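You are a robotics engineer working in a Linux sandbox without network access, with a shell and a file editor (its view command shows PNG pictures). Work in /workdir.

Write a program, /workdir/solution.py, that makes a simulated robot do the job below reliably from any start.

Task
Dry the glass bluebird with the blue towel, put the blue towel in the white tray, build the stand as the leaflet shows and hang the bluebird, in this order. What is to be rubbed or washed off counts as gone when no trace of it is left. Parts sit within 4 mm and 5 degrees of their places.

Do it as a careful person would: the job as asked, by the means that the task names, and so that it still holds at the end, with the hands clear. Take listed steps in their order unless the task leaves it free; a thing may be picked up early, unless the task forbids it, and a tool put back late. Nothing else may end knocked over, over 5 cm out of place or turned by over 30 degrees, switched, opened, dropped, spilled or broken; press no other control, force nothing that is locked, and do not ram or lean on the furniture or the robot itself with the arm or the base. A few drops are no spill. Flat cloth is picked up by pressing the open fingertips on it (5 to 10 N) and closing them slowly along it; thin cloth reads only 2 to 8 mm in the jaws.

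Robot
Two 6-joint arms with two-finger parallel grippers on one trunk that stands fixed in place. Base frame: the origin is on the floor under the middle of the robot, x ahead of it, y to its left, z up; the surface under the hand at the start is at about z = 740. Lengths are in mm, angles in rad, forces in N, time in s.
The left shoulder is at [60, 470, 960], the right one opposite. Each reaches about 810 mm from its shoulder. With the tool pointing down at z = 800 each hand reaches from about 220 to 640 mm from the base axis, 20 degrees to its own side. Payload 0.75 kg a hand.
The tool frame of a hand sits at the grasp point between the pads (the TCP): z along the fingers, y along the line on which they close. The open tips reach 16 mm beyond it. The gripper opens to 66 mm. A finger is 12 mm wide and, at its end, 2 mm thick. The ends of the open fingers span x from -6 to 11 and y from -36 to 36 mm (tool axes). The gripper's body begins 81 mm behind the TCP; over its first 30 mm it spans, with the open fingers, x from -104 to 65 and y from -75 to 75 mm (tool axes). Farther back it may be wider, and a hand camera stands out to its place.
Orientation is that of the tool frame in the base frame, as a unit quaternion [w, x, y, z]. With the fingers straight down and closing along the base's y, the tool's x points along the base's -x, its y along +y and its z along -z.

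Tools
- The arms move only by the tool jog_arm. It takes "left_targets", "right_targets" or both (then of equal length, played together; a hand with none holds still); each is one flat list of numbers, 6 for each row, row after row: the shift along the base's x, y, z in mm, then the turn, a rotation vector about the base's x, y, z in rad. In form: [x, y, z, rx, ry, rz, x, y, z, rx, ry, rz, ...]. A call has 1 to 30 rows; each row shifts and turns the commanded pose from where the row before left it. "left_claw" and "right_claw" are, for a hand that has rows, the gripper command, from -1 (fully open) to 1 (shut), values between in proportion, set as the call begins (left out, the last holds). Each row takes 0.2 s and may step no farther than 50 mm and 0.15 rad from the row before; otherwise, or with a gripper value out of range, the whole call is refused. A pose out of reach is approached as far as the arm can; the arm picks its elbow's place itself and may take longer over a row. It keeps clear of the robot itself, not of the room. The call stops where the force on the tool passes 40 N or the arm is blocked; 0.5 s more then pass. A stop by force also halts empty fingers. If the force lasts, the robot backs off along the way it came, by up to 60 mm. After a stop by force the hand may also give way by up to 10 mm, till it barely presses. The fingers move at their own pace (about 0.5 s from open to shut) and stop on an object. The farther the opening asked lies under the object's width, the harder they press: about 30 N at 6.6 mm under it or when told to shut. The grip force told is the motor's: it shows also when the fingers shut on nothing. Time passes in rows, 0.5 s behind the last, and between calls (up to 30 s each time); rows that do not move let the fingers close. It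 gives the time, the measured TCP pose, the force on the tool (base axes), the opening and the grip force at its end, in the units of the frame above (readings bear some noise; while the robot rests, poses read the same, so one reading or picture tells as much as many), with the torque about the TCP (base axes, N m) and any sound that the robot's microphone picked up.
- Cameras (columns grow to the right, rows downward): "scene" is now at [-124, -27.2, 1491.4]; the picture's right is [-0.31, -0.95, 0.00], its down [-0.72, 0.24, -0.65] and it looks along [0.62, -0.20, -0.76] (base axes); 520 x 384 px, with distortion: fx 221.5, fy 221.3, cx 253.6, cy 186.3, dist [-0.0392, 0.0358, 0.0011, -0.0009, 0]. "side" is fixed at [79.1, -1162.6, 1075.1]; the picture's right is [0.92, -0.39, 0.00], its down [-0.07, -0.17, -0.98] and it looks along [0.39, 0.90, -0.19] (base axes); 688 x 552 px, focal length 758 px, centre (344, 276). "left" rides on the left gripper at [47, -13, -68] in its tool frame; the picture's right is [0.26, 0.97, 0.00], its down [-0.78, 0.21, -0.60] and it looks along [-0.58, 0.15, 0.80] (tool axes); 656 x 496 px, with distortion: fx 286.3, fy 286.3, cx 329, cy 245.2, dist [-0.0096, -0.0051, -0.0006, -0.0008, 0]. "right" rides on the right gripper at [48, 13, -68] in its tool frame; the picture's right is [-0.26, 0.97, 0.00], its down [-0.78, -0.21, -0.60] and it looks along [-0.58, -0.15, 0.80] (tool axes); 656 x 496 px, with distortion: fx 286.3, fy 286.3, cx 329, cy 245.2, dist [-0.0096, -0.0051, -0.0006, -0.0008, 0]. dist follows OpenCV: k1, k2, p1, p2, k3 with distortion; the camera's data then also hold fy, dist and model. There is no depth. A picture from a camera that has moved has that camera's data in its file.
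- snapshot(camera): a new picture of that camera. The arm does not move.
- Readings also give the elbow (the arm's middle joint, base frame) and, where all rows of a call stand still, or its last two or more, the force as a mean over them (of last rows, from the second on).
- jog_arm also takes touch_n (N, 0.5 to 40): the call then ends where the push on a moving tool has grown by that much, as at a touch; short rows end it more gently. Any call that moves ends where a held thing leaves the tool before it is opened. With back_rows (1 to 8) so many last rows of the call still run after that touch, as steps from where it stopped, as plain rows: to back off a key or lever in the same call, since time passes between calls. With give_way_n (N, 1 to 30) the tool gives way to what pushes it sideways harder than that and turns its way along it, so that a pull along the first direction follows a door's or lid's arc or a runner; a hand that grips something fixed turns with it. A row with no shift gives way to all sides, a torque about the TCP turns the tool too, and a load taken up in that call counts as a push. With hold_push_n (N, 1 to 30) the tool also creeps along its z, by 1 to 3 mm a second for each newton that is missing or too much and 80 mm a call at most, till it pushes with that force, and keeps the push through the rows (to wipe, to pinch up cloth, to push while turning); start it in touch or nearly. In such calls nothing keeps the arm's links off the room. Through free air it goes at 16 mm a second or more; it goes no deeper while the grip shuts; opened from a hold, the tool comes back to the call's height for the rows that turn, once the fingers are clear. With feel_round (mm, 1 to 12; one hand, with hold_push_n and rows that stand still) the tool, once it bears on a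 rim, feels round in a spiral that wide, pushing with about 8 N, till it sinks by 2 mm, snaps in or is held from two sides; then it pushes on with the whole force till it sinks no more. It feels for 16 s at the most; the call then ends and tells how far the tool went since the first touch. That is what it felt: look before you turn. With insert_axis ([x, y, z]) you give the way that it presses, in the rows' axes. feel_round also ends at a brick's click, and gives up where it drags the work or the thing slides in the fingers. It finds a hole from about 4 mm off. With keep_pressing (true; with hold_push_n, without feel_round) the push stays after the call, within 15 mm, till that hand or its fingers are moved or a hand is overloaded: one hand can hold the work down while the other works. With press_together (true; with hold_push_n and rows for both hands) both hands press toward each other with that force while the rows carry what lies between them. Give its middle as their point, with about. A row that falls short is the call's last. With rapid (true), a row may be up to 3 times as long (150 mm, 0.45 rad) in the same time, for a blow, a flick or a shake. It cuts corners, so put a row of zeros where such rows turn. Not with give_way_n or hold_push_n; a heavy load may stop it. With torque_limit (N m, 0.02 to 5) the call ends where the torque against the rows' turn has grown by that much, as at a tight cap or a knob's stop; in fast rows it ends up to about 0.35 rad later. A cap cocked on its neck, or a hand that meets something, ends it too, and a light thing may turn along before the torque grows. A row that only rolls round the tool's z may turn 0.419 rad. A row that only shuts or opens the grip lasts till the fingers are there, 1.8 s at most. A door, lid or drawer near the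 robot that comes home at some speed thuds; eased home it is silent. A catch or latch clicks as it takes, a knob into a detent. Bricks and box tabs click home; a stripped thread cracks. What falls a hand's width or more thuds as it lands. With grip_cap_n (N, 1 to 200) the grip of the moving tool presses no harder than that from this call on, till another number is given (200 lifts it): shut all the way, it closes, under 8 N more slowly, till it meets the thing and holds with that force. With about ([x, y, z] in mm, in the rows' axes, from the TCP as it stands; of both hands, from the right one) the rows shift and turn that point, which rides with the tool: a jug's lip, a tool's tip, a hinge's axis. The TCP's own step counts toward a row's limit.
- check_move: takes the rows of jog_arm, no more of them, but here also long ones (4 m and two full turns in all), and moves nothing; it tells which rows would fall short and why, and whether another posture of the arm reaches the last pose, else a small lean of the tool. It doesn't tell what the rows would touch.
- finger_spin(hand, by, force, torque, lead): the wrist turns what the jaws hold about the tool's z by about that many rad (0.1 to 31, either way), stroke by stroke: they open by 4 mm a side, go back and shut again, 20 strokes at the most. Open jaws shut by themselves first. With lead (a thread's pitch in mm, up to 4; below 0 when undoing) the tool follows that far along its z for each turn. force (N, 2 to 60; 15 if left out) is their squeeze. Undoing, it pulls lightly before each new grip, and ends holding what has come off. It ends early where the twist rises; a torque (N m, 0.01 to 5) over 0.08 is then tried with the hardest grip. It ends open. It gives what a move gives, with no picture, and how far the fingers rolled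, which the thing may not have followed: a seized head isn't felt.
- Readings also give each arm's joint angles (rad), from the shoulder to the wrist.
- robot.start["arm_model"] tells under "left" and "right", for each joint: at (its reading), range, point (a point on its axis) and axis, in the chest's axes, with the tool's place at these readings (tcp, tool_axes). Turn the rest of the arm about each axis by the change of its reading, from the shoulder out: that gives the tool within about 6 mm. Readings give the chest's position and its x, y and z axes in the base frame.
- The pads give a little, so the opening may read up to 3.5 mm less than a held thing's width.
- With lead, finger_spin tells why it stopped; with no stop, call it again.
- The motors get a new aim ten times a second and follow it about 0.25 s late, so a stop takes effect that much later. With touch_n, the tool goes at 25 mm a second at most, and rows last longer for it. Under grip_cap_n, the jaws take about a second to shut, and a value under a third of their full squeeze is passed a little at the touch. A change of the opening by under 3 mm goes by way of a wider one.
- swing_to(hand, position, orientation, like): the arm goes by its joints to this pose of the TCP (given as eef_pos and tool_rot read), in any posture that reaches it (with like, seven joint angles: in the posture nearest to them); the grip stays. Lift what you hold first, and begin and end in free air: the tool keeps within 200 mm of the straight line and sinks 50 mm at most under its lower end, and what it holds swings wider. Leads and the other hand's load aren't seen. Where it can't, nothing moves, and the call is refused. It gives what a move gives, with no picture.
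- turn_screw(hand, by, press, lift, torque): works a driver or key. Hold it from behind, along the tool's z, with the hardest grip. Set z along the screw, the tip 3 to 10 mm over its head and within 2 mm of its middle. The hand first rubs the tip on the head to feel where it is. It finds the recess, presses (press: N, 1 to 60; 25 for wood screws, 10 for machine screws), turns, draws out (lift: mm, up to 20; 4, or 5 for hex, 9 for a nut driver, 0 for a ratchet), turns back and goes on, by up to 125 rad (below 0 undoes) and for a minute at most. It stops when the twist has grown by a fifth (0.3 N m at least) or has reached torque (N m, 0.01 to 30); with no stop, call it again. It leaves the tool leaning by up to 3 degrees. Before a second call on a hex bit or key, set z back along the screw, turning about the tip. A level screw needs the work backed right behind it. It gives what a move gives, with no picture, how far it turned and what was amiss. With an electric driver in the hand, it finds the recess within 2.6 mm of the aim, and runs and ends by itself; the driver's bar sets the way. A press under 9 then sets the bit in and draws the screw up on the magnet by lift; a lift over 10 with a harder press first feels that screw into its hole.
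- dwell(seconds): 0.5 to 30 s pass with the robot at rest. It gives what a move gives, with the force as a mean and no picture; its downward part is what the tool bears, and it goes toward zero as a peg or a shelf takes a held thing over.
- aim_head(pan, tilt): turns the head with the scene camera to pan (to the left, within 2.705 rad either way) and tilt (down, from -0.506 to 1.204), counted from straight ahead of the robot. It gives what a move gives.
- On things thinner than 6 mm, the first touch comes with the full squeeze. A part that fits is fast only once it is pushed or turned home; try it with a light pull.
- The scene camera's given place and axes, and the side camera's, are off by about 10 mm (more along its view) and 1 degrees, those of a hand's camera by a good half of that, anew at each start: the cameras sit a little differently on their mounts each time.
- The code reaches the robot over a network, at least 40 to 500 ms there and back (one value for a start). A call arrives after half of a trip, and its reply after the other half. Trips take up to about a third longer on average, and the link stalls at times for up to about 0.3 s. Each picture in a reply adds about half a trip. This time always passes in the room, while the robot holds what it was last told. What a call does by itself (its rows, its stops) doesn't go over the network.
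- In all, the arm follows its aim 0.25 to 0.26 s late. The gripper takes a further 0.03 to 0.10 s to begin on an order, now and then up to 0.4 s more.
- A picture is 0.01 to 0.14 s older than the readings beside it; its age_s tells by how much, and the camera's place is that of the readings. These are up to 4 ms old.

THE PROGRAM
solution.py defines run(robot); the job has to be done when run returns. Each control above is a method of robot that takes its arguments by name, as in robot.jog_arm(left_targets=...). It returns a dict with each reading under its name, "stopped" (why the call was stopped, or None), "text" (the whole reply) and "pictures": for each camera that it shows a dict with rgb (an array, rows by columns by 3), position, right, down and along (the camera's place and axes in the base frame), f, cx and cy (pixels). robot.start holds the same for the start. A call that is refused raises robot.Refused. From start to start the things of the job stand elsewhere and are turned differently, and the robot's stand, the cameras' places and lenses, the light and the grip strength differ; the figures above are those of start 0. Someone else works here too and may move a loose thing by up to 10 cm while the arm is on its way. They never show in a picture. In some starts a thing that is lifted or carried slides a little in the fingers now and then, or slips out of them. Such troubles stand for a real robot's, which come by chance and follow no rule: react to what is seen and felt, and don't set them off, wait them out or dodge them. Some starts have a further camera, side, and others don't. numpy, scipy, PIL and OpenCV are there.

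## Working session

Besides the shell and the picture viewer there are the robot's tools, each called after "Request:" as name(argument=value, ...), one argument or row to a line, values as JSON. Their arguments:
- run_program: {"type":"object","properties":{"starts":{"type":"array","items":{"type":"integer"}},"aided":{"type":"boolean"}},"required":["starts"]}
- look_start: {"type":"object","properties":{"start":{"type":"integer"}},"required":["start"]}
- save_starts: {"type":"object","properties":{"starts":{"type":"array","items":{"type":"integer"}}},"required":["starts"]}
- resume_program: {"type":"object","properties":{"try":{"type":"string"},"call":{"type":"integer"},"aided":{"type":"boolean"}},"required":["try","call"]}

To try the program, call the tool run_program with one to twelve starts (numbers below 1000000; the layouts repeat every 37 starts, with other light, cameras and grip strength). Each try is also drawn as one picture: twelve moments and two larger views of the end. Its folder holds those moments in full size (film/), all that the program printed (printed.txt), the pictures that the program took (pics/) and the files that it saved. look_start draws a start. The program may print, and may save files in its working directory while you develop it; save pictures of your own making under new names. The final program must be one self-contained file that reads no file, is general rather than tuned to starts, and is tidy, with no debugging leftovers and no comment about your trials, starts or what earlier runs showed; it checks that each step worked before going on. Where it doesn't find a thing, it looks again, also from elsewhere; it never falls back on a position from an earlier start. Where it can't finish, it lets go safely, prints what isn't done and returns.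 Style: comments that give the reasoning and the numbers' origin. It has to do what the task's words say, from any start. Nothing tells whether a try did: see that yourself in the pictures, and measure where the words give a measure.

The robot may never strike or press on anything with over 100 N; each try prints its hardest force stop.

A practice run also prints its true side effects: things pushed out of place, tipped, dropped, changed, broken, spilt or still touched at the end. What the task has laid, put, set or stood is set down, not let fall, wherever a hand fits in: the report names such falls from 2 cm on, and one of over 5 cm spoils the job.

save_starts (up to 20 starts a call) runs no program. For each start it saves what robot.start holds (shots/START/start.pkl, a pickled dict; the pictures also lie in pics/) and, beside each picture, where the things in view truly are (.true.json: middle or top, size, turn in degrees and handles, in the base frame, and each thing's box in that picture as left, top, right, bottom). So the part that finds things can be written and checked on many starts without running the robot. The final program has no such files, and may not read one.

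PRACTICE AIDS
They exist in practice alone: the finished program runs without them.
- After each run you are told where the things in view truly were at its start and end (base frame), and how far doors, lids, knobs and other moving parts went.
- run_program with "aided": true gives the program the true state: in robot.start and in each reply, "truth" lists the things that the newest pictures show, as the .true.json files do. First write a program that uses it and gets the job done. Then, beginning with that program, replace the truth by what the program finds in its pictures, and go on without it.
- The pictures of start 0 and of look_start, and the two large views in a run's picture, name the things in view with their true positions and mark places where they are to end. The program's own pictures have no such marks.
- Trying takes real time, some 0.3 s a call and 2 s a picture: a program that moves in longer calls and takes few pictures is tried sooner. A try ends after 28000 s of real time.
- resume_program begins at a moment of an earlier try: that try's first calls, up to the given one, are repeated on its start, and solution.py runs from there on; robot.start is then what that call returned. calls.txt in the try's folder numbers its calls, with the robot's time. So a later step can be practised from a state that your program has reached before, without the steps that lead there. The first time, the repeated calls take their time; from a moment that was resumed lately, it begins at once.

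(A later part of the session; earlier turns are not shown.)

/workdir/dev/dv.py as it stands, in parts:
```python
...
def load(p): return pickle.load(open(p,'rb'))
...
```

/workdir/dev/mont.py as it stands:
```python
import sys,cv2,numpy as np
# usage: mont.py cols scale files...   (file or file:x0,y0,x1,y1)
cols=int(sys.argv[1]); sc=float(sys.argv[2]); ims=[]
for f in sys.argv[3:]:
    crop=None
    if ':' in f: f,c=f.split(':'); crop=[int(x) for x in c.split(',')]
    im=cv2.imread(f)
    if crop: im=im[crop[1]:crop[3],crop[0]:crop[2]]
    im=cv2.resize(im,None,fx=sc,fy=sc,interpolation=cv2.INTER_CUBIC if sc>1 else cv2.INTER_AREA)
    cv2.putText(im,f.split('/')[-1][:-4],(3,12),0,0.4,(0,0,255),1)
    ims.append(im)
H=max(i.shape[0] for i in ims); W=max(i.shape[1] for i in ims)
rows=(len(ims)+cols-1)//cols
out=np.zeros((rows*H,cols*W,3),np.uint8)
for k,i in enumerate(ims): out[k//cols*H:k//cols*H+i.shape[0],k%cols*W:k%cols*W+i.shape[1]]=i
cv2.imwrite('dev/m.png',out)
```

```bash
cd /workdir && cat dev/e2.py dev/dv.py dev/mk.sh dev/show.py dev/last.sh dev/tab.py
```

```text
def towel_to_tray(rig):
    b=rig.belief; g=KINDS['towel'].grasps; R=rig.right
    goals=np.array([shifted(b['tray']@pose(R=about(2,a)),(0,0,28)) for a in (np.pi/2,-np.pi/2)])
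    cost=g.costs+R.strain(b['towel']@g.poses,66,('towel','table'))+R.strain(goals[:,None]@g.poses,66,('towel','tray'))
    j,k=np.unravel_index(cost.argmin(),cost.shape); G=b['towel']@g.poses[k]
    R.travel(shifted(G,(0,0,50))); rig.touching=True
    R.line(shifted(G,(0,0,-8)),40)
    for o in (50,35,20,8,0): R.jaws(o)
    R.line(shifted(G,(0,0,130)),60); rig.touching=False
    E=goals[j]@g.poses[k]; b.put('towel',flat(0,2000,0),lying(1,1))
    R.travel(shifted(E,(0,0,100)),80); R.line(E); R.jaws(66,2); R.line(shifted(E,(0,0,100)))
    b.put('towel',b['tray']@pose(R=about(2,np.pi/2)),lying(5,.1))
def drag(rig):
    b=rig.belief; L,R=rig.left,rig.right
    g=KINDS['base'].grasps; B=b['base']; TAG[0]='base'; total=wrap(np.pi-yaw_of(B))
    path=[B]; n=18
    for k in range(n): path.append(path[-1]@pose((-100,0,0))@pose((3.5,0,0),about(2,total/n))@pose((100,0,0)))
    path=np.array(path); best=None
    for arm in (L,R):
        c=g.costs+arm.strain(path[::3,None]@g.poses,30,('base',)).max(0)+np.where(g.poses[:,0,3]>0,0,np.inf)
        if best is None or c.min()<best[0]: best=(c.min(),arm,c.argmin())
    c,arm,k=best; G=g.poses[k]; rig.take(arm,'base',k); arm.follow(path[1:]@G)
    arm.jaws(40); T=b['base']; arm.held=None; b.put('base',flat(*T[:2,3],yaw_of(T)-.08*np.sign(total)),lying(4,.06)); arm.line(arm.tool@BACK); rig.touching=False
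    print('base',rig.match(arm.look(),'base',20),b['base'][:2,3],np.degrees(yaw_of(b['base'])))
SEAT=4.
def sd(b,n,p,t): return np.sqrt(np.diag(b.between(n,np.array(p,float),t))).round(2)
def off(A,B): return gap_between(A,B)*vec(1,1,1,57.3,57.3,57.3)
def rod(rig,name,x):
    b=rig.belief; L,R=rig.left,rig.right; TAG[0]='rod'
    goals=np.array([b['base']@pose((x,0,SEAT),about(2,a)) for a in degrees(0,360,15)])
    c,arm,k,j=rig.choose(name,goals,[R],45)
    rig.take(arm,name,k)
    arm.line(shifted(arm.tool,(0,0,50)),40); rig.touching=False; rig.match(arm.look(),name)
    place=lambda h: b['base']@pose((x,0,SOCKET_TOP+h),about(2,np.radians(15*j)))
    rig.go(arm,rig.tool_for(arm,place(30))); rig.may_have_slid(arm)
    arm.line(rig.tool_for(arm,place(10)),40); TAG[0]='watch'
    for i in range(2): print(rig.watch(L,name,vec(0,0,0),'base'),end='')
    for h in (5,2):
        arm.line(rig.tool_for(arm,place(h)),20); v=L.look(); rig.match(v,'base'); rig.match(v,name)
    print(off(place(0),b[name]),end=' ')
    rig.touching=True; TAG[0]='ins'
    arm.line(rig.tool_for(arm,place(-7)),15); print('down',gap_between(place(0),b[name])[:3],end=' ')
    if gap_between(place(0),b[name])[2]>-3:
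        arm.send([arm.command]*2,hold_push_n=8,feel_round=4,insert_axis=[0,0,-1]); print(rig.last['text'][:260]); print('felt',gap_between(place(0),b[name])[:3],F(arm)); L.look()
    arm.line(rig.tool_for(arm,place(-33)),25); print(gap_between(place(0),b[name])[:3],F(arm))
    arm.jaws(30); arm.held=None; b.put(name,pose((x,0,SEAT)),vec(.2,.2,.2,.012,.012,.001),'base'); arm.line(arm.tool@BACK); rig.touching=False
RODS=('first upright','second upright')
def bar(rig):
    b=rig.belief; L,R=rig.left,rig.right; TAG[0]='bar'; name='bar'
    flips=[about(2,a)@about(0,c) for a in (0,np.pi) for c in (0,np.pi)]; H=SEAT+ROD_SHOULDER+8
    c,arm,k,j=rig.choose(name,[b['base']@pose((0,0,H),f) for f in flips],[R]); G=KINDS[name].grasps.poses[k]; print('bar',c,G[:3,3],G[:3,2])
    rig.take(arm,name,k); print('gap',arm.opening)
    arm.line(shifted(arm.tool,(0,0,40)),40); rig.touching=False; print(rig.match(arm.look(),name),off(inv(G),b.value[name]))
    def place(h):
        tips=[at(b[r],(0,0,ROD_LENGTH)) for r in RODS]; d=tips[1]-tips[0]
        return pose((tips[0]+tips[1])/2+(8+h)*EZ,about(2,np.arctan2(d[1],d[0]))@flips[j])
    rig.go(arm,rig.tool_for(arm,place(30))); rig.may_have_slid(arm); arm.line(rig.tool_for(arm,place(10)),40); TAG[0]='wbar'
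    for i in range(4):
        r=RODS[i%2]; pt=at(inv(b[name]),at(b[r],(0,0,ROD_LENGTH+10)))
        print(rig.watch(L,name,pt,r,('base',RODS[1-i%2])),[at(b.value[q],(0,0,206)) for q in RODS])
    def ends(): return [at(inv(b['base']),at(b[name],at(inv(place(0)),at(b[r],(0,0,206)))))-at(b.value[r],(0,0,206)) for r in RODS]
    for h in (5,2):
        arm.line(rig.tool_for(arm,place(h)),20); v=L.look(); print([rig.match(v,q) for q in (*RODS,name)],ends())
    rig.touching=True; TAG[0]='ibar'
    for h in (-7,-14,-23):
        arm.line(rig.tool_for(arm,place(h)),15); print('down',ends(),F(arm)); L.look()
    arm.jaws(34); arm.held=None; b.put(name,pose((0,0,H)),vec(2,2,.5,.02,.005,.02),'base'); arm.line(arm.tool@BACK); rig.touching=False
    print(rig.match(arm.look(),name),b.value[name][:3,3])
def hook(rig):
    b=rig.belief; L,R=rig.left,rig.right; TAG[0]='hook'; name='hook'
    place=lambda h: b['bar']@pose((0,0,8+PEG+h))
    c,arm,k,j=rig.choose(name,[place(-PEG)],[R])
    if arm is None: raise Trouble('no hook grasp')
    G=KINDS[name].grasps.poses[k]; print('hook',c,G[:3,3],G[:3,2])
    for i in range(2): print(rig.watch(R,name,vec(0,0,7),'base',steepest=.95),end='')
    rig.take(arm,name,k); print('gap',arm.opening)
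    arm.line(shifted(arm.tool,(0,0,40)),40); rig.touching=False; print(rig.match(arm.look(),name,4),off(inv(G),b.value[name]))
    rig.go(arm,rig.tool_for(arm,place(30))); rig.may_have_slid(arm); arm.line(rig.tool_for(arm,place(10)),40); TAG[0]='whook'
    print(rig.match(arm.look(),name,4))
    for i in range(3): print(rig.watch(L,name,vec(0,0,-PEG),'bar',distance=120),off(place(0),b[name]),sd(b,name,(0,0,-PEG),'bar'))
    for h in (5,2):
        arm.line(rig.tool_for(arm,place(h)),20); v=L.look(); print([rig.match(v,q) for q in ('bar',name)],off(place(0),b[name]))
    rig.touching=True; TAG[0]='ihook'
    for h in (-7,-14,-22):
        arm.line(rig.tool_for(arm,place(h)),15); print('down',off(place(0),b[name]),F(arm)); L.look()
    arm.jaws(30); arm.held=None; b.put(name,pose((0,0,8)),vec(.3,.3,.5,.03,.03,.05),'bar'); b.loosen('bar',vec(1.5,1.5,.1,.01,.001,.01)); arm.line(arm.tool@BACK); rig.touching=False
    v=arm.look(); print(rig.match(v,'bar'),rig.match(v,name),off(pose((0,0,8)),b.value[name]))
def bird(rig):
    b=rig.belief; L,R=rig.left,rig.right; TAG[0]='bird'; name='bird'; rig.park(R)
    def place(p): return pose(at(b['hook'],p),b['base'][:3,:3]@about(0,np.pi/2))@pose(-RING)
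    c,arm,k,j=rig.choose(name,[place(WIRE[2])],[L])
    if arm is None: raise Trouble('no bird grasp')
    G=KINDS[name].grasps.poses[k]; print('bird',c,G[:3,2])
    rig.take(arm,name,k); print('gap',arm.opening,off(inv(G),b.value[name]))
    arm.line(shifted(arm.tool,(0,0,15)),20); rig.may_have_slid(arm); print(rig.match(arm.look(),name,4),off(inv(G),b.value[name]),arm.opening)
    arm.line(shifted(arm.tool,(0,0,40)),40); rig.touching=False
    rig.go(arm,rig.tool_for(arm,place((0,-85,8))),speed=100); rig.may_have_slid(arm); print(rig.match(arm.look(),name,4),off(inv(G),b.value[name]),arm.opening)
    arm.line(rig.tool_for(arm,place((0,-54,8))),40); TAG[0]='wbird'
    for i in range(2): print(rig.watch(R,name,RING,'hook',('bar',),distance=170),off(place((0,-54,8)),b[name]),sd(b,name,RING,'hook'))
    TAG[0]='ibird'
    for p in ((0,-48,8),(0,-40,5.5),(0,-30.3,1.4),(0,-30.3,-5)):
        arm.line(rig.tool_for(arm,place(p)),15); print(at(inv(b['hook']),at(b[name],RING)),F(arm)); R.look()
    rig.touching=True; arm.jaws(54,3); arm.held=None; R.look(); arm.line(arm.tool@pose((0,0,-60)),30); R.look(); arm.look(); arm.line(arm.tool@pose((0,0,-60)),30); rig.call('dwell',seconds=4); arm.look(); R.look()
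def run(robot):
  try:
    rig=Hands(robot); setup(rig); b=rig.belief; L,R=rig.left,rig.right
    calibrate(rig,[R,L],3); rig.park(L)
    TAG[0]='towel'; towel_to_tray(rig); rig.park(R); drag(rig)
    rod(rig,'first upright',-SOCKET_X); rod(rig,'second upright',SOCKET_X); bar(rig); hook(rig); bird(rig)
  except Trouble as e: print('TROUBLE',e)
  finally: save()
import sys,os,pickle,glob
_src=''.join(open(f).read() for f in sorted(glob.glob('/workdir/src/*.py')))
exec(compile(_src,'SRC','exec'))
np.set_printoptions(precision=2,suppress=True,linewidth=170)
def draw(view,camera,things,sc=1,crop=None,im=None,col=(0,0,255)):
    if im is None:
        im=np.clip(view.rgb[...,::-1]*130,0,255).astype(np.uint8)
        im=cv2.resize(im,None,fx=sc,fy=sc,interpolation=cv2.INTER_CUBIC)
    for k,(m,T) in enumerate(things):
        rows=visible_outline(view,camera,things,k)
        for u in view.pixel(at(T,rows[:,:3]),camera):
            cv2.circle(im,(int(((u[0]+.5)*sc-.5)*16),int(((u[1]+.5)*sc-.5)*16)),12,col,-1,cv2.LINE_AA,4)
    if crop is not None: im=im[int(crop[1]*sc):int(crop[3]*sc),int(crop[0]*sc):int(crop[2]*sc)]
    return im
def mont(ims,cols,name='/workdir/dev/m.png',sc=1):
    H=max(i.shape[0] for i in ims); W=max(i.shape[1] for i in ims)
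    out=np.zeros(((len(ims)+cols-1)//cols*H,cols*W,3),np.uint8)
    for k,i in enumerate(ims): out[k//cols*H:k//cols*H+i.shape[0],k%cols*W:k%cols*W+i.shape[1]]=i if i.ndim==3 else i[...,None]
    if sc!=1: out=cv2.resize(out,None,fx=sc,fy=sc,interpolation=cv2.INTER_AREA)
    cv2.imwrite(name,out)
def load(p): return pickle.load(open(p,'rb'))
def read_pose(last,h):
    w,x,y,z=last[h+'_tool_rot']; return pose(last[h+'_eef_pos'],Rotation.from_quat([x,y,z,w]).as_matrix())
def read_q(last,h):
    s=-1 if h=='left' else 1
    return np.delete(last[h+'_joint angles'],2)*vec(s,1,1,s,1,s)
from scipy.spatial import cKDTree
def dimfit(scene,x,spread,reaches,extra=None):
    "like Fit, but the model's own shape may depend on x"
    first=np.array(x,float); x=first.copy(); spread=np.asarray(spread,float)
    for reach in reaches:
        found=[]; S0=scene(x)
        for v,(view,camera,things) in enumerate(S0):
            for k,(m,T) in enumerate(things):
                rows=visible_outline(view,camera,things,k)
                if len(rows): found.append((v,k,rows[:,:3],at(inv(T),camera[:3,3]))+find_edges(view,camera,T,rows,reach))
        def misses(y,shape):
            s=scene(y); out=[]
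            for v,k,pts,eye,e,n,_ in found:
                if shape:
                    allp=np.vstack([r for sh in s[v][2][k][0] for r in sh.outline(eye)])[:,:3]
                    pts=allp[cKDTree(allp).query(pts)[1]]
                out.append(((s[v][0].pixel(at(s[v][2][k][1],pts),s[v][1])-e)*n).sum(1))
            return np.concatenate(out)
        trust=np.clip(np.concatenate([f[6] for f in found])/0.04-0.25,0,1)
        steps=np.diag(np.minimum(spread,1.0)*1e-3); r=misses(x,False)
        J=np.array([(misses(x+d,i<dimfit.n)-r)/d.max() for i,d in enumerate(steps)]).T
        J[np.abs(J)>5000]=0
        J[:,:dimfit.n][np.abs(J[:,:dimfit.n])>30]=0
        prior=lambda y: np.r_[(y-first)/spread,extra(y) if extra else []]
        p=prior(x); P=np.array([(prior(x+d)-p)/d.max() for d in steps]).T
        move=np.zeros(len(x))
        for scale in (1,.5,.3,.25,.25):
            w=trust/(1+((r+J@move)/(scale*reach))**2)**2/(0.5+.25*reach)**2
            I=J.T@(J*w[:,None])+P.T@P; move=-np.linalg.solve(I,J.T@(w*r)+P.T@p)
        x=x+move
    r=r+J@move; good=(trust>.3)&(abs(r)<1)
    print('dimfit share',good.mean(),'rms',np.sqrt((r[good]**2).mean()),'n',len(r))
    return x,np.sqrt(np.diag(np.linalg.inv(I)))
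def relog(l,final=None):
    "View and Belief of a log entry; with final, the later (better) arm errors are used"
    v=View.__new__(View); v.__dict__.update(l['view']); v.rgb=l['rgb'].astype(np.float32)/110
    b=Belief(); b.value=dict(l['value']); b.parent=dict(l['parent']); b.joints=dict(l['joints']); b.slot=dict(l['slot']); b.P=l['P'].astype(float)
    if final is not None:
        for k in ('left','right','left camera','right camera'): b.value[k]=final['value'][k]
        for k in ('left slack','right slack'): b.value[k]=np.zeros(6)
    if l['side'] in SHOULDER:
        v.camera=b[v.name]; v.hidden=finger_mask(v,b.value[v.name],l['opening'])
    else: v.hidden=np.zeros(v.rgb.shape[:2],bool)
    return v,b
def ortho(v,T,xr,yr,res,z=0):
    "picture of the plane z of frame T; x to the right, y up"
    X,Y=np.meshgrid(np.arange(xr[0],xr[1],res),np.arange(yr[1],yr[0],-res))
    px=v.pixel(at(T,np.stack([X,Y,z+0*X],-1))).astype(np.float32)
    im=cv2.remap(v.rgb,px[...,0],px[...,1],cv2.INTER_CUBIC); im[~v.sees(px)]=0
    return np.clip(im[...,::-1]*135,0,255).astype(np.uint8)
def grid(im,xr,yr,res,step=10):
    im=np.ascontiguousarray(im)
    for x in np.arange(np.ceil(xr[0]/step)*step,xr[1],step):
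        for y in np.arange(np.ceil(yr[0]/step)*step,yr[1],step):
            u,w=int(round((x-xr[0])/res)),int(round((yr[1]-y)/res)); cv2.circle(im,(u,w),2 if x%50==0 and y%50==0 else 1,(0,0,255),-1)
            if x%50==0 and y%50==0: cv2.putText(im,'%d,%d'%(x,y),(u+3,w-3),0,.35,(0,0,255),1)
    return im
def measure(model,d0,dsp,sets,reaches=(10,8,6),show=None,cam=(.7,.003)):
    "sets: list of (list of (pose,spread)), views); model(d) -> list of models, one for each pose"
    nd=len(d0); nv=sum(len(s[1]) for s in sets); nt=sum(len(s[0]) for s in sets)
    def scene(x):
        ms=model(x[:nd]); out=[]; k=nd+6*nt; j=nd
        for Ts,vs in sets:
            th=[]
            for m,(T,_) in zip(ms,Ts): th.append((m,nudged(T,x[j:j+6]))); j+=6
            for v in vs: out.append((v,nudged(v.camera,x[k:k+6]),th)); k+=6
        return out
    x=np.r_[d0,np.zeros(6*nt+6*nv)]
    sp=np.r_[np.array(dsp,float),np.concatenate([s for Ts,_ in sets for _,s in Ts]),np.tile(loose(*cam),nv)]
    dimfit.n=nd
    x,s=dimfit(scene,x,sp,list(reaches)+[5,4,3,2,2])
    print('DIMS',x[:nd]); S=scene(x); k=0
    for Ts,vs in sets:
        for m,T in S[k][2]: print(T[:3,3],np.degrees(turn_of(T[:3,:3])))
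        k+=len(vs)
    return S
_relog=relog
def pic(l): return l['rgb'] if 'rgb' in l else cv2.imdecode(l['jpg'],1)
def relog(l,final=None):
    l=dict(l); l['rgb']=pic(l); v,b=_relog(l,final)
    if not hasattr(v,'arms'): v.arms=np.zeros((0,4))
    return v,b
#!/bin/sh
cd /workdir; cat src/*.py dev/aid.py dev/${1:-e1}.py > solution.py; python3 -m py_compile solution.py
exec(open('/workdir/dev/dv.py').read())
import sys
# usage: show.py RUN cols scale [tags or index ranges a:b]  (draws the fits)
L=load('/workdir/runs/%s/log.pkl'%sys.argv[1]); want=sys.argv[4:]
def pick(k,l):
    for w in want:
        if w==l['name'] or w==str(k): return True
        if ':' in w:
            a,b=w.split(':'); 
            if k in range(len(L))[int(a) if a else None:int(b) if b else None]: return True
    return not want
ims=[]
for k,l in enumerate(L):
    if not pick(k,l): continue
    v,b=relog(l); im=np.clip(v.rgb[...,::-1]*135,0,255).astype(np.uint8).copy(); txt='%d %s %s'%(k,l['name'],l['side'][0])
    for j,f in enumerate(l.get('fits',[])):
        if not os.environ.get('RAW'): draw(v,f['camera'],[(kind_of(n).edges,T) for n,T in zip(f['names'],f['poses'])],im=im,col=(0,255,0) if f['share']>.62 else (0,0,255))
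        cv2.putText(im,'%s %.2f/%d/%.0f'%(f['names'][0],f['share'],f['count'],f['surprise']),(5,485-22*j),0,.7,(0,255,255),2)
    ims.append(cv2.putText(im,txt,(5,20),0,.7,(0,0,255),2))
mont(ims,int(sys.argv[2]),sc=float(sys.argv[3]))
#!/bin/sh
cd /workdir; n=$(ls runs | tail -1 | cut -c1-3); for d in runs/${n}_*; do echo "== $d"; cat $d/printed.txt; done
import json,glob,pickle,os
for s in range(40):
    if not os.path.exists(f'shots/{s}'): continue
    T={}
    for f in glob.glob(f'shots/{s}/pics/*.true.json'):
        for t in json.load(open(f))['things']:
            c=t.get('centre',t.get('top'))
            T[(t['name'],tuple(c))]=t
    d=pickle.load(open(f'shots/{s}/start.pkl','rb'))
    out=[]
    for n in ['glass bluebird','blue towel','dish','slate stand base','brass upright','oak cross bar','brass hook']:
        for (nn,c),t in T.items():
            if nn==n: out.append(f"{n.split()[-1][:4]}({c[0]:.0f},{c[1]:.0f},{c[2]:.0f};{t.get('yaw','')}{'/'+str(t['tilt']) if t.get('tilt') else ''})")
    print(s,'S' if 'side' in d else '-',' '.join(out))
```

```bash
cd /workdir && python3 dev/tab.py && ls shots/0 shots/0/pics runs | head -80 && cat shots/5/pics/*scene*.true.json | head -c 5000
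```

```text
0 - blue(491,120,787;-90.0) towe(383,-50,748;) dish(418,-261,744;-90.0) base(585,-95,757;-76.0) upri(595,-280,847;-90.0) upri(595,-330,847;-90.0) bar(510,-459,748;14.0) hook(515,-507,747;75.0/90)
1 - blue(491,220,787;-90.0) towe(383,50,748;) dish(380,-245,744;-89.0) base(584,0,757;102.0) upri(595,-180,847;-90.0) upri(595,-230,847;-90.0) bar(534,-292,748;103.0) hook(424,-74,746;78.0/32)
2 - blue(441,170,787;-90.0) towe(333,0,748;) dish(377,-290,744;-96.0) base(544,-86,757;87.0) upri(545,-230,847;-90.0) upri(545,-280,847;-90.0) bar(714,-411,748;-115.0)
3 - blue(441,220,787;-90.0) towe(333,50,748;) dish(357,-256,744;-97.0) base(547,4,757;92.0) upri(545,-180,847;-90.0) upri(545,-230,847;-90.0) bar(438,10,748;100.0) hook(492,-168,746;-94.0/32)
4 - blue(441,220,787;-90.0) towe(333,50,748;) dish(338,-231,744;-92.0) base(479,20,757;-89.0) upri(545,-180,847;-90.0) upri(545,-230,847;-90.0) bar(544,-368,748;-125.0) hook(470,-138,746;-156.0/32)
5 - blue(491,220,787;-90.0) towe(383,50,748;) dish(380,-206,744;-93.0) base(528,19,757;-84.0) upri(595,-180,847;-90.0) upri(595,-230,847;-90.0) bar(531,-217,748;-115.0) hook(590,-390,746;43.0/32)
6 - blue(491,220,787;-90.0) towe(383,50,748;) dish(378,-231,744;-85.0) base(562,15,757;51.0) upri(595,-180,847;-90.0) upri(595,-230,847;-90.0) bar(701,-303,748;39.0) hook(519,-162,746;-89.0/32)
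7 - blue(491,170,787;-90.0) towe(383,0,748;) dish(387,-297,744;-77.0) base(536,-29,757;-78.0) upri(595,-230,847;-90.0) upri(595,-280,847;-90.0) bar(533,-296,748;-79.0)
8 - blue(441,170,787;-90.0) towe(333,0,748;) dish(377,-306,744;116.0) base(498,-12,757;115.0) upri(545,-230,847;-90.0) upri(545,-280,847;-90.0) bar(663,-372,748;84.0) hook(579,-229,746;-154.0/32)
9 - blue(441,270,787;-90.0) towe(333,100,748;) dish(345,-121,744;-87.0) base(528,39,757;-104.0) upri(545,-130,847;-90.0) upri(545,-180,847;-90.0) bar(651,-335,748;175.0) hook(566,-301,746;-26.0/32)
10 - blue(491,270,787;-90.0) towe(383,100,748;) dish(384,-171,744;-92.0) base(533,82,757;81.0) upri(595,-130,847;-90.0) upri(595,-180,847;-90.0) bar(524,-288,748;107.0) hook(536,-240,754;-107.0/11)
11 - blue(441,270,787;-90.0) towe(333,100,748;) dish(363,-166,744;87.0) base(479,89,757;-99.0) upri(545,-130,847;-90.0) upri(545,-180,847;-90.0) bar(498,-154,748;90.0) hook(481,-316,746;-14.0/32)
12 - blue(441,170,787;-90.0) towe(333,0,748;) dish(349,-280,744;-96.0) base(471,-8,757;-90.0) upri(545,-230,847;-90.0) upri(545,-280,847;-90.0) bar(571,-416,748;27.0) hook(483,-273,746;-45.0/32)
13 - blue(491,220,787;-90.0) towe(383,50,748;) dish(378,-190,744;-95.0) base(554,22,757;-104.0) upri(595,-180,847;-90.0) upri(595,-230,847;-90.0) bar(532,-224,748;-102.0) hook(521,-371,746;27.0/32)
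14 - blue(441,120,787;-90.0) towe(333,-50,748;) dish(345,-330,744;-93.0) base(528,-53,757;-68.0) upri(545,-280,847;-90.0) upri(545,-330,847;-90.0) bar(496,-368,748;-90.0) hook(550,-242,746;-98.0/32)
15 - blue(491,120,787;-90.0) towe(383,-50,748;) dish(413,-354,744;-92.0) base(536,-74,757;74.0) upri(595,-280,847;-90.0) upri(595,-330,847;-90.0) bar(545,-384,748;92.0) hook(649,-407,746;59.0/32)
16 - blue(491,220,787;-90.0) towe(383,50,748;) dish(382,-206,744;-84.0) base(548,9,757;90.0) upri(595,-180,847;-90.0) upri(595,-230,847;-90.0) bar(372,-63,748;5.0) hook(552,-186,746;91.0/32)
17 - blue(441,120,787;-90.0) towe(333,-50,748;) dish(340,-359,744;-85.0) base(496,-60,757;105.0) upri(545,-280,847;-90.0) upri(545,-330,847;-90.0) bar(491,-383,748;-85.0) hook(538,-506,746;-23.0/32)
18 - blue(491,220,787;-90.0) towe(383,50,748;) dish(378,-208,744;-83.0) base(558,58,757;-109.0) upri(595,-180,847;-90.0) upri(595,-230,847;-90.0) bar(525,-214,748;-75.0) hook(510,-250,747;15.0/90)
19 - blue(441,270,787;-90.0) towe(333,100,748;) dish(355,-204,744;-87.0) base(505,70,757;-70.0) upri(545,-130,847;-90.0) upri(545,-180,847;-90.0) bar(651,-300,748;-163.0) hook(664,-303,763;91.0/90)
20 - blue(441,170,787;-90.0) towe(333,0,748;) dish(344,-299,744;-86.0) base(538,-10,757;83.0) upri(545,-230,847;-90.0) upri(545,-280,847;-90.0) bar(490,-371,748;-91.0) hook(478,-306,755;61.0/7)
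21 - blue(441,170,787;-90.0) towe(333,0,748;) dish(369,-248,744;177.0) base(537,-38,757;-93.0) upri(545,-230,847;-90.0) upri(545,-280,847;-90.0) bar(624,-388,748;176.0) hook(389,-105,746;136.0/32)
22 - blue(441,170,787;-90.0) towe(333,0,748;) dish(345,-260,744;-86.0) base(519,-6,757;84.0) upri(545,-230,847;-90.0) upri(545,-280,847;-90.0) bar(496,-255,748;-80.0) hook(571,-184,746;-55.0/32)
23 - blue(491,320,787;-90.0) towe(383,150,748;) dish(385,-97,744;-93.0) base(597,96,757;-98.0) upri(595,-80,847;-90.0) upri(595,-130,847;-90.0) bar(610,-271,748;167.0) hook(421,34,746;-88.0/32)
24 - blue(441,170,787;-90.0) towe(333,0,748;) dish(383,-294,744;-107.0) base(511,-16,757;-131.0) upri(545,-230,847;-90.0) upri(545,-280,847;-90.0) bar(619,-397,748;93.0) hook(642,-355,754;-72.0/10)
25 - blue(491,170,787;-90.0) towe(383,0,748;) dish(383,-312,744;-99.0) base(554,-45,757;80.0) upri(595,-230,847;-90.0) upri(595,-280,847;-90.0) bar(544,-288,748;90.0) hook(396,-107,746;165.0/32)
26 - blue(491,220,787;-90.0) towe(383,50,748;) dish(383,-220,744;-82.0) base(532,8,757;89.0) upri(595,-180,847;-90.0) upri(595,-230,847;-90.0) bar(434,-399,748;-12.0) hook(420,-389,755;-19.0/7)
27 - blue(491,220,787;-90.0) towe(383,50,748;) dish(380,-246,744;-86.0) base(571,39,757;-68.0) upri(595,-180,847;-90.0) upri(595,-230,847;-90.0) bar(731,-371,748;-95.0) hook(503,-320,746;-36.0/32)
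28 - blue(491,220,787;-90.0) towe(383,50,748;) dish(375,-163,744;-92.0) base(551,5,757;-97.0) upri(595,-180,847;-90.0) upri(595,-230,847;-90.0) bar(540,-272,748;-85.0) hook(594,-318,746;-126.0/32)
29 - blue(441,170,787;-90.0) towe(333,0,748;) dish(364,-218,744;10.0) base(510,14,757;-85.0) upri(545,-230,847;-90.0) upri(545,-280,847;-90.0) bar(537,-438,748;-46.0) hook(618,-366,746;-107.0/32)
30 - blue(441,170,787;-90.0) towe(333,0,748;) dish(394,-360,744;79.0) base(484,-87,757;77.0) upri(545,-230,847;-90.0) upri(545,-280,847;-90.0) bar(668,-319,748;-41.0) hook(644,-327,746;-156.0/32)
31 - blue(491,220,787;-90.0) towe(383,50,748;) dish(398,-193,744;-86.0) base(541,73,757;75.0) upri(595,-180,847;-90.0) upri(595,-230,847;-90.0) bar(531,-266,748;-77.0) hook(541,-215,754;-41.0/9)
32 - blue(491,220,787;-90.0) towe(383,50,748;) dish(373,-201,744;-91.0) base(553,20,757;66.0) upri(595,-180,847;-90.0) upri(595,-230,847;-90.0) bar(656,-411,748;1.0) hook(530,-155,746;160.0/32)
33 - blue(441,170,787;-90.0) towe(333,0,748;) dish(342,-247,744;-85.0) base(494,-6,757;-89.0) upri(545,-230,847;-90.0) upri(545,-280,847;-90.0) bar(487,-268,748;-88.0) hook(485,-264,761;-6.0/107)
34 - blue(491,120,787;-90.0) towe(383,-50,748;) dish(387,-343,744;-86.0) base(562,-83,757;74.0) upri(595,-280,847;-90.0) upri(595,-330,847;-90.0) bar(728,-427,748;8.0) hook(526,-294,746;162.0/32)
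35 - blue(491,120,787;-90.0) towe(383,-50,748;) dish(389,-316,744;-96.0) base(517,-73,757;95.0) upri(595,-280,847;-90.0) upri(595,-330,847;-90.0) bar(527,-297,748;-84.0) hook(667,-342,746;-106.0/32)
36 - blue(491,70,787;-90.0) towe(383,-100,748;) dish(393,-360,744;-82.0) base(583,-119,757;94.0) upri(595,-330,847;-90.0) upri(595,-380,847;-90.0) bar(657,-503,748;-72.0) hook(550,-320,746;136.0/32)
37 - blue(491,120,787;-90.0) towe(383,-50,748;) dish(418,-261,744;-90.0) base(585,-95,757;-76.0) upri(595,-280,847;-90.0) upri(595,-330,847;-90.0) bar(510,-459,748;14.0) hook(515,-507,747;75.0/90)
38 - blue(491,220,787;-90.0) towe(383,50,748;) dish(380,-245,744;-89.0) base(584,0,757;102.0) upri(595,-180,847;-90.0) upri(595,-230,847;-90.0) bar(534,-292,748;103.0) hook(424,-74,746;78.0/32)
39 - blue(441,170,787;-90.0) towe(333,0,748;) dish(377,-290,744;-96.0) base(544,-86,757;87.0) upri(545,-230,847;-90.0) upri(545,-280,847;-90.0) bar(714,-411,748;-115.0) hook(768,-353,757;163.0/180)
runs:
002_start1
004_start1
005_start1
006_start1
007_start12
007_start33
008_start3
009_start0
009_start12
009_start4
009_start5
010_start12
010_start5
011_start17
011_start34
012_start17
012_start2
012_start34
012_start7
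013_start17
013_start34
013_start4
014_start12
014_start14
014_start17
014_start4

shots/0:
pics
start.pkl

shots/0/pics:
000_left.json
000_left.png
000_left.true.json
000_right.json
000_right.png
000_right.true.json
000_scene.json
000_scene.png
000_scene.true.json
000_side.json
000_side.png
000_side.true.json
{"time_s": 0.0, "things": [{"name": "blue towel", "centre": [383.0, 50.0, 748.0], "corners": [[316.0, 131.0, 746.0], [316.0, -32.0, 750.0], [455.0, -21.0, 748.0], [455.0, 121.0, 755.0]], "top_z": 761.0, "own_corners": [[316.0, 131.0, 746.0], [316.0, -32.0, 750.0], [455.0, -21.0, 748.0], [455.0, 121.0, 755.0]], "lies_open": 0.83, "box": [222, 165, 265, 198]}, {"name": "glass bluebird", "centre": [491.0, 220.0, 787.0], "size": [110.0, 164.0, 5.0], "yaw": -90.0, "tilt": 0, "foot_top_z": [785.0, 790.0], "box": [191, 139, 217, 169]}, {"name": "dish", "top": [380.0, -206.0, 744.0], "size": [184.0, 159.0], "yaw": -93.0}, {"name": "slate stand base", "centre": [528.0, 19.0, 757.0], "size": [200.0, 90.0, 34.0], "yaw": -84.0, "tilt": 0, "foot_top_z": [740.0, 774.0], "box": [229, 144, 278, 165]}, {"name": "brass upright", "centre": [595.0, -180.0, 847.0], "size": [10.0, 10.0, 206.0], "yaw": -90.0, "tilt": 0, "foot_top_z": [744.0, 950.0], "box": [298, 106, 309, 141]}, {"name": "brass upright", "centre": [595.0, -230.0, 847.0], "size": [10.0, 10.0, 206.0], "yaw": -90.0, "tilt": 0, "foot_top_z": [744.0, 950.0], "box": [309, 106, 322, 141]}, {"name": "oak cross bar", "centre": [531.0, -217.0, 748.0], "size": [180.0, 16.0, 16.0], "yaw": -115.0, "tilt": 0, "foot_top_z": [740.0, 756.0], "box": [288, 146, 328, 165]}, {"name": "brass hook", "centre": [590.0, -390.0, 746.0], "size": [14.0, 50.0, 34.0], "yaw": 43.0, "tilt": 32, "foot_top_z": [718.0, 773.0], "box": [341, 143, 348, 151]},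 {"name": "mailer left front ear", "centre": [344.0, -779.0, 741.0], "handles": [[348.0, -758.0, 741.0]], "moves": "turns", "axis": [1.0, 0.0, 0.0], "pivot": [342.0, -805.0, 741.0], "now": -0.0, "shut_open": [90.0, 0.0], "box": [446, 190, 470, 206]}, {"name": "mailer left wall top", "centre": [440.0, -723.0, 741.0], "moves": "turns", "axis": [1.0, 0.0, 0.0], "pivot": [440.0, -727.0, 741.0], "now": 0.0, "shut_open": [90.0, 0.0], "box": [426, 167, 439, 189]}, {"name": "mailer left inner wall", "centre": [440.0, -683.0, 741.0], "handles": [[440.0, -654.0, 741.0]], "moves": "turns", "axis": [1.0, 0.0, 0.0], "pivot": [440.0, -720.0, 741.0], "now": 0.0, "shut_open": [90.0, 0.0], "box": [409, 167, 437, 189]}, {"name": "mailer left outer wall", "centre": [440.0, -764.0, 741.0], "moves": "turns", "axis": [1.0, 0.0, 0.0], "pivot": [440.0, -802.0, 741.0], "now": -0.0, "shut_open": [90.0, 0.0], "box": [427, 166, 458, 191]}, {"name": "heart case", "centre": [375.0, -555.0, 748.0], "size": [90.0, 56.0, 16.0], "yaw": -90.0, "tilt": 0, "foot_top_z": [740.0, 756.0], "box": [383, 181, 412, 196]}, {"name": "mailer front wall", "centre": [343.0, -900.0, 741.0], "moves": "turns", "axis": [0.0, 1.0, 0.0], "pivot": [381.0, -900.0, 741.0], "now": -0.0, "shut_open": [90.0, 0.0], "box": [459, 190, 527, 209]}, {"name": "wax pot", "centre": [470.0, -555.0, 748.0], "size": [50.0, 50.0, 17.0], "yaw": -90.0, "tilt": 0, "foot_top_z": [740.0, 757.0], "box": [383, 163, 397, 175]}, {"name": "mailer left back ear", "centre": [535.0, -779.0, 741.0], "handles": [[531.0, -758.0, 741.0]], "moves": "turns", "axis": [1.0, 0.0, 0.0], "pivot": [537.0, -805.0, 741.0], "now": 0.0, "shut_open": [90.0, 0.0], "box": [427, 153, 445, 166]}]}
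```

```bash
cd /workdir && python3 dev/mont.py 3 1 $(for s in 0 1 2 3 7 10 16 19 21; do ls shots/$s/pics/*scene.png; done); python3 - <<'E'
import pickle
d=pickle.load(open('/workdir/shots/1/start.pkl','rb'))
print(d.keys()); print({k:(v.shape if hasattr(v,'shape') else v) for k,v in d['pictures']['scene'].items()})
E
```

```text
dict_keys(['stopped', 'text', 'clock', 'left_eef_pos', 'left_tool_rot', 'left_wrist_force', 'left_wrist_torque', 'left_finger_gap', 'left_grasp_force', 'left_joint angles', 'left_elbow', 'right_eef_pos', 'right_tool_rot', 'right_wrist_force', 'right_wrist_torque', 'right_finger_gap', 'right_grasp_force', 'right_joint angles', 'right_elbow', 'chest position', 'chest axes', 'head pan, tilt', 'pictures', 'arm_model'])
{'position': (3,), 'right': (3,), 'down': (3,), 'along': (3,), 'f': 221.5, 'cx': 253.6, 'cy': 186.3, 'fy': 221.2, 'dist': (5,), 'model': 'radial', 'age_s': 0.116, 'rgb': (384, 520, 3)}
```

View /workdir/dev/m.png

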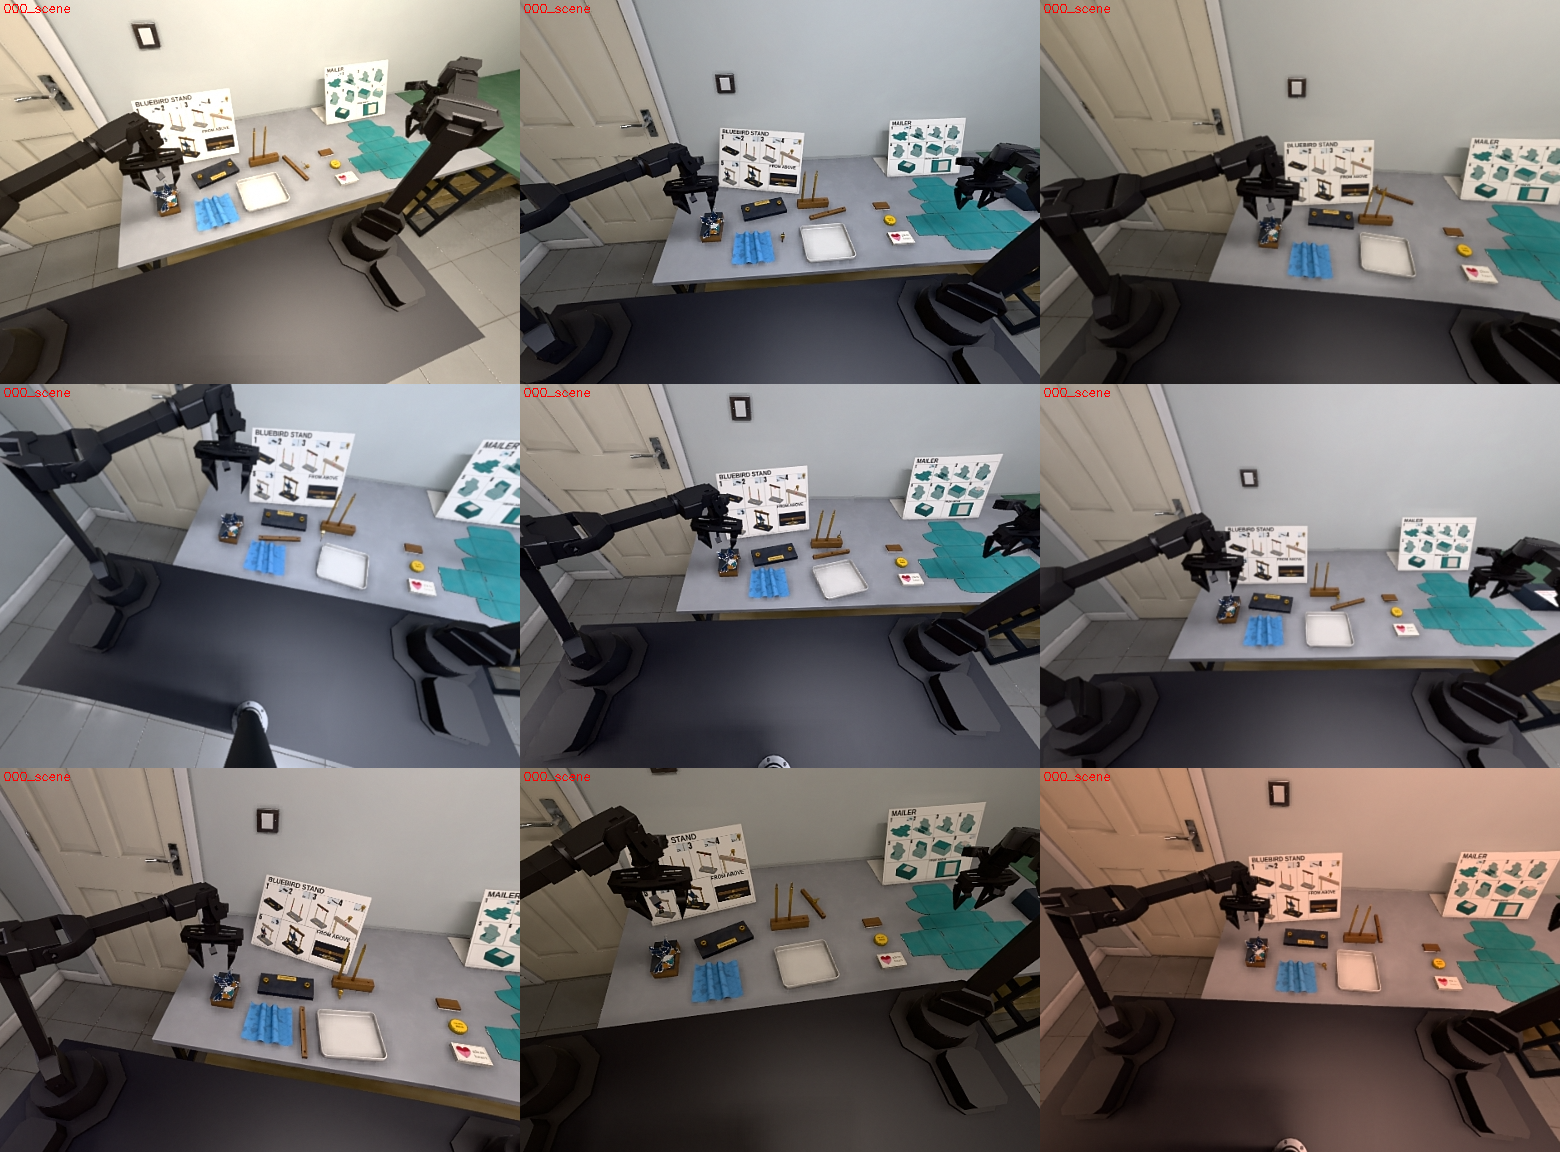

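```bash
cd /workdir && ls runs/014_start17/pics | wc -l && ls runs/014_start17/pics | head -20 && python3 dev/mont.py 6 0.4 $(ls runs/014_start17/pics/*left.png | head -24)
```

```text
148
000_left.json
000_left.png
000_right.json
000_right.png
000_scene.json
000_scene.png
000_side.json
000_side.png
002_right.json
002_right.png
004_right.json
004_right.png
007_right.json
007_right.png
010_right.json
010_right.png
013_right.json
013_right.png
017_left.json
017_left.png
```

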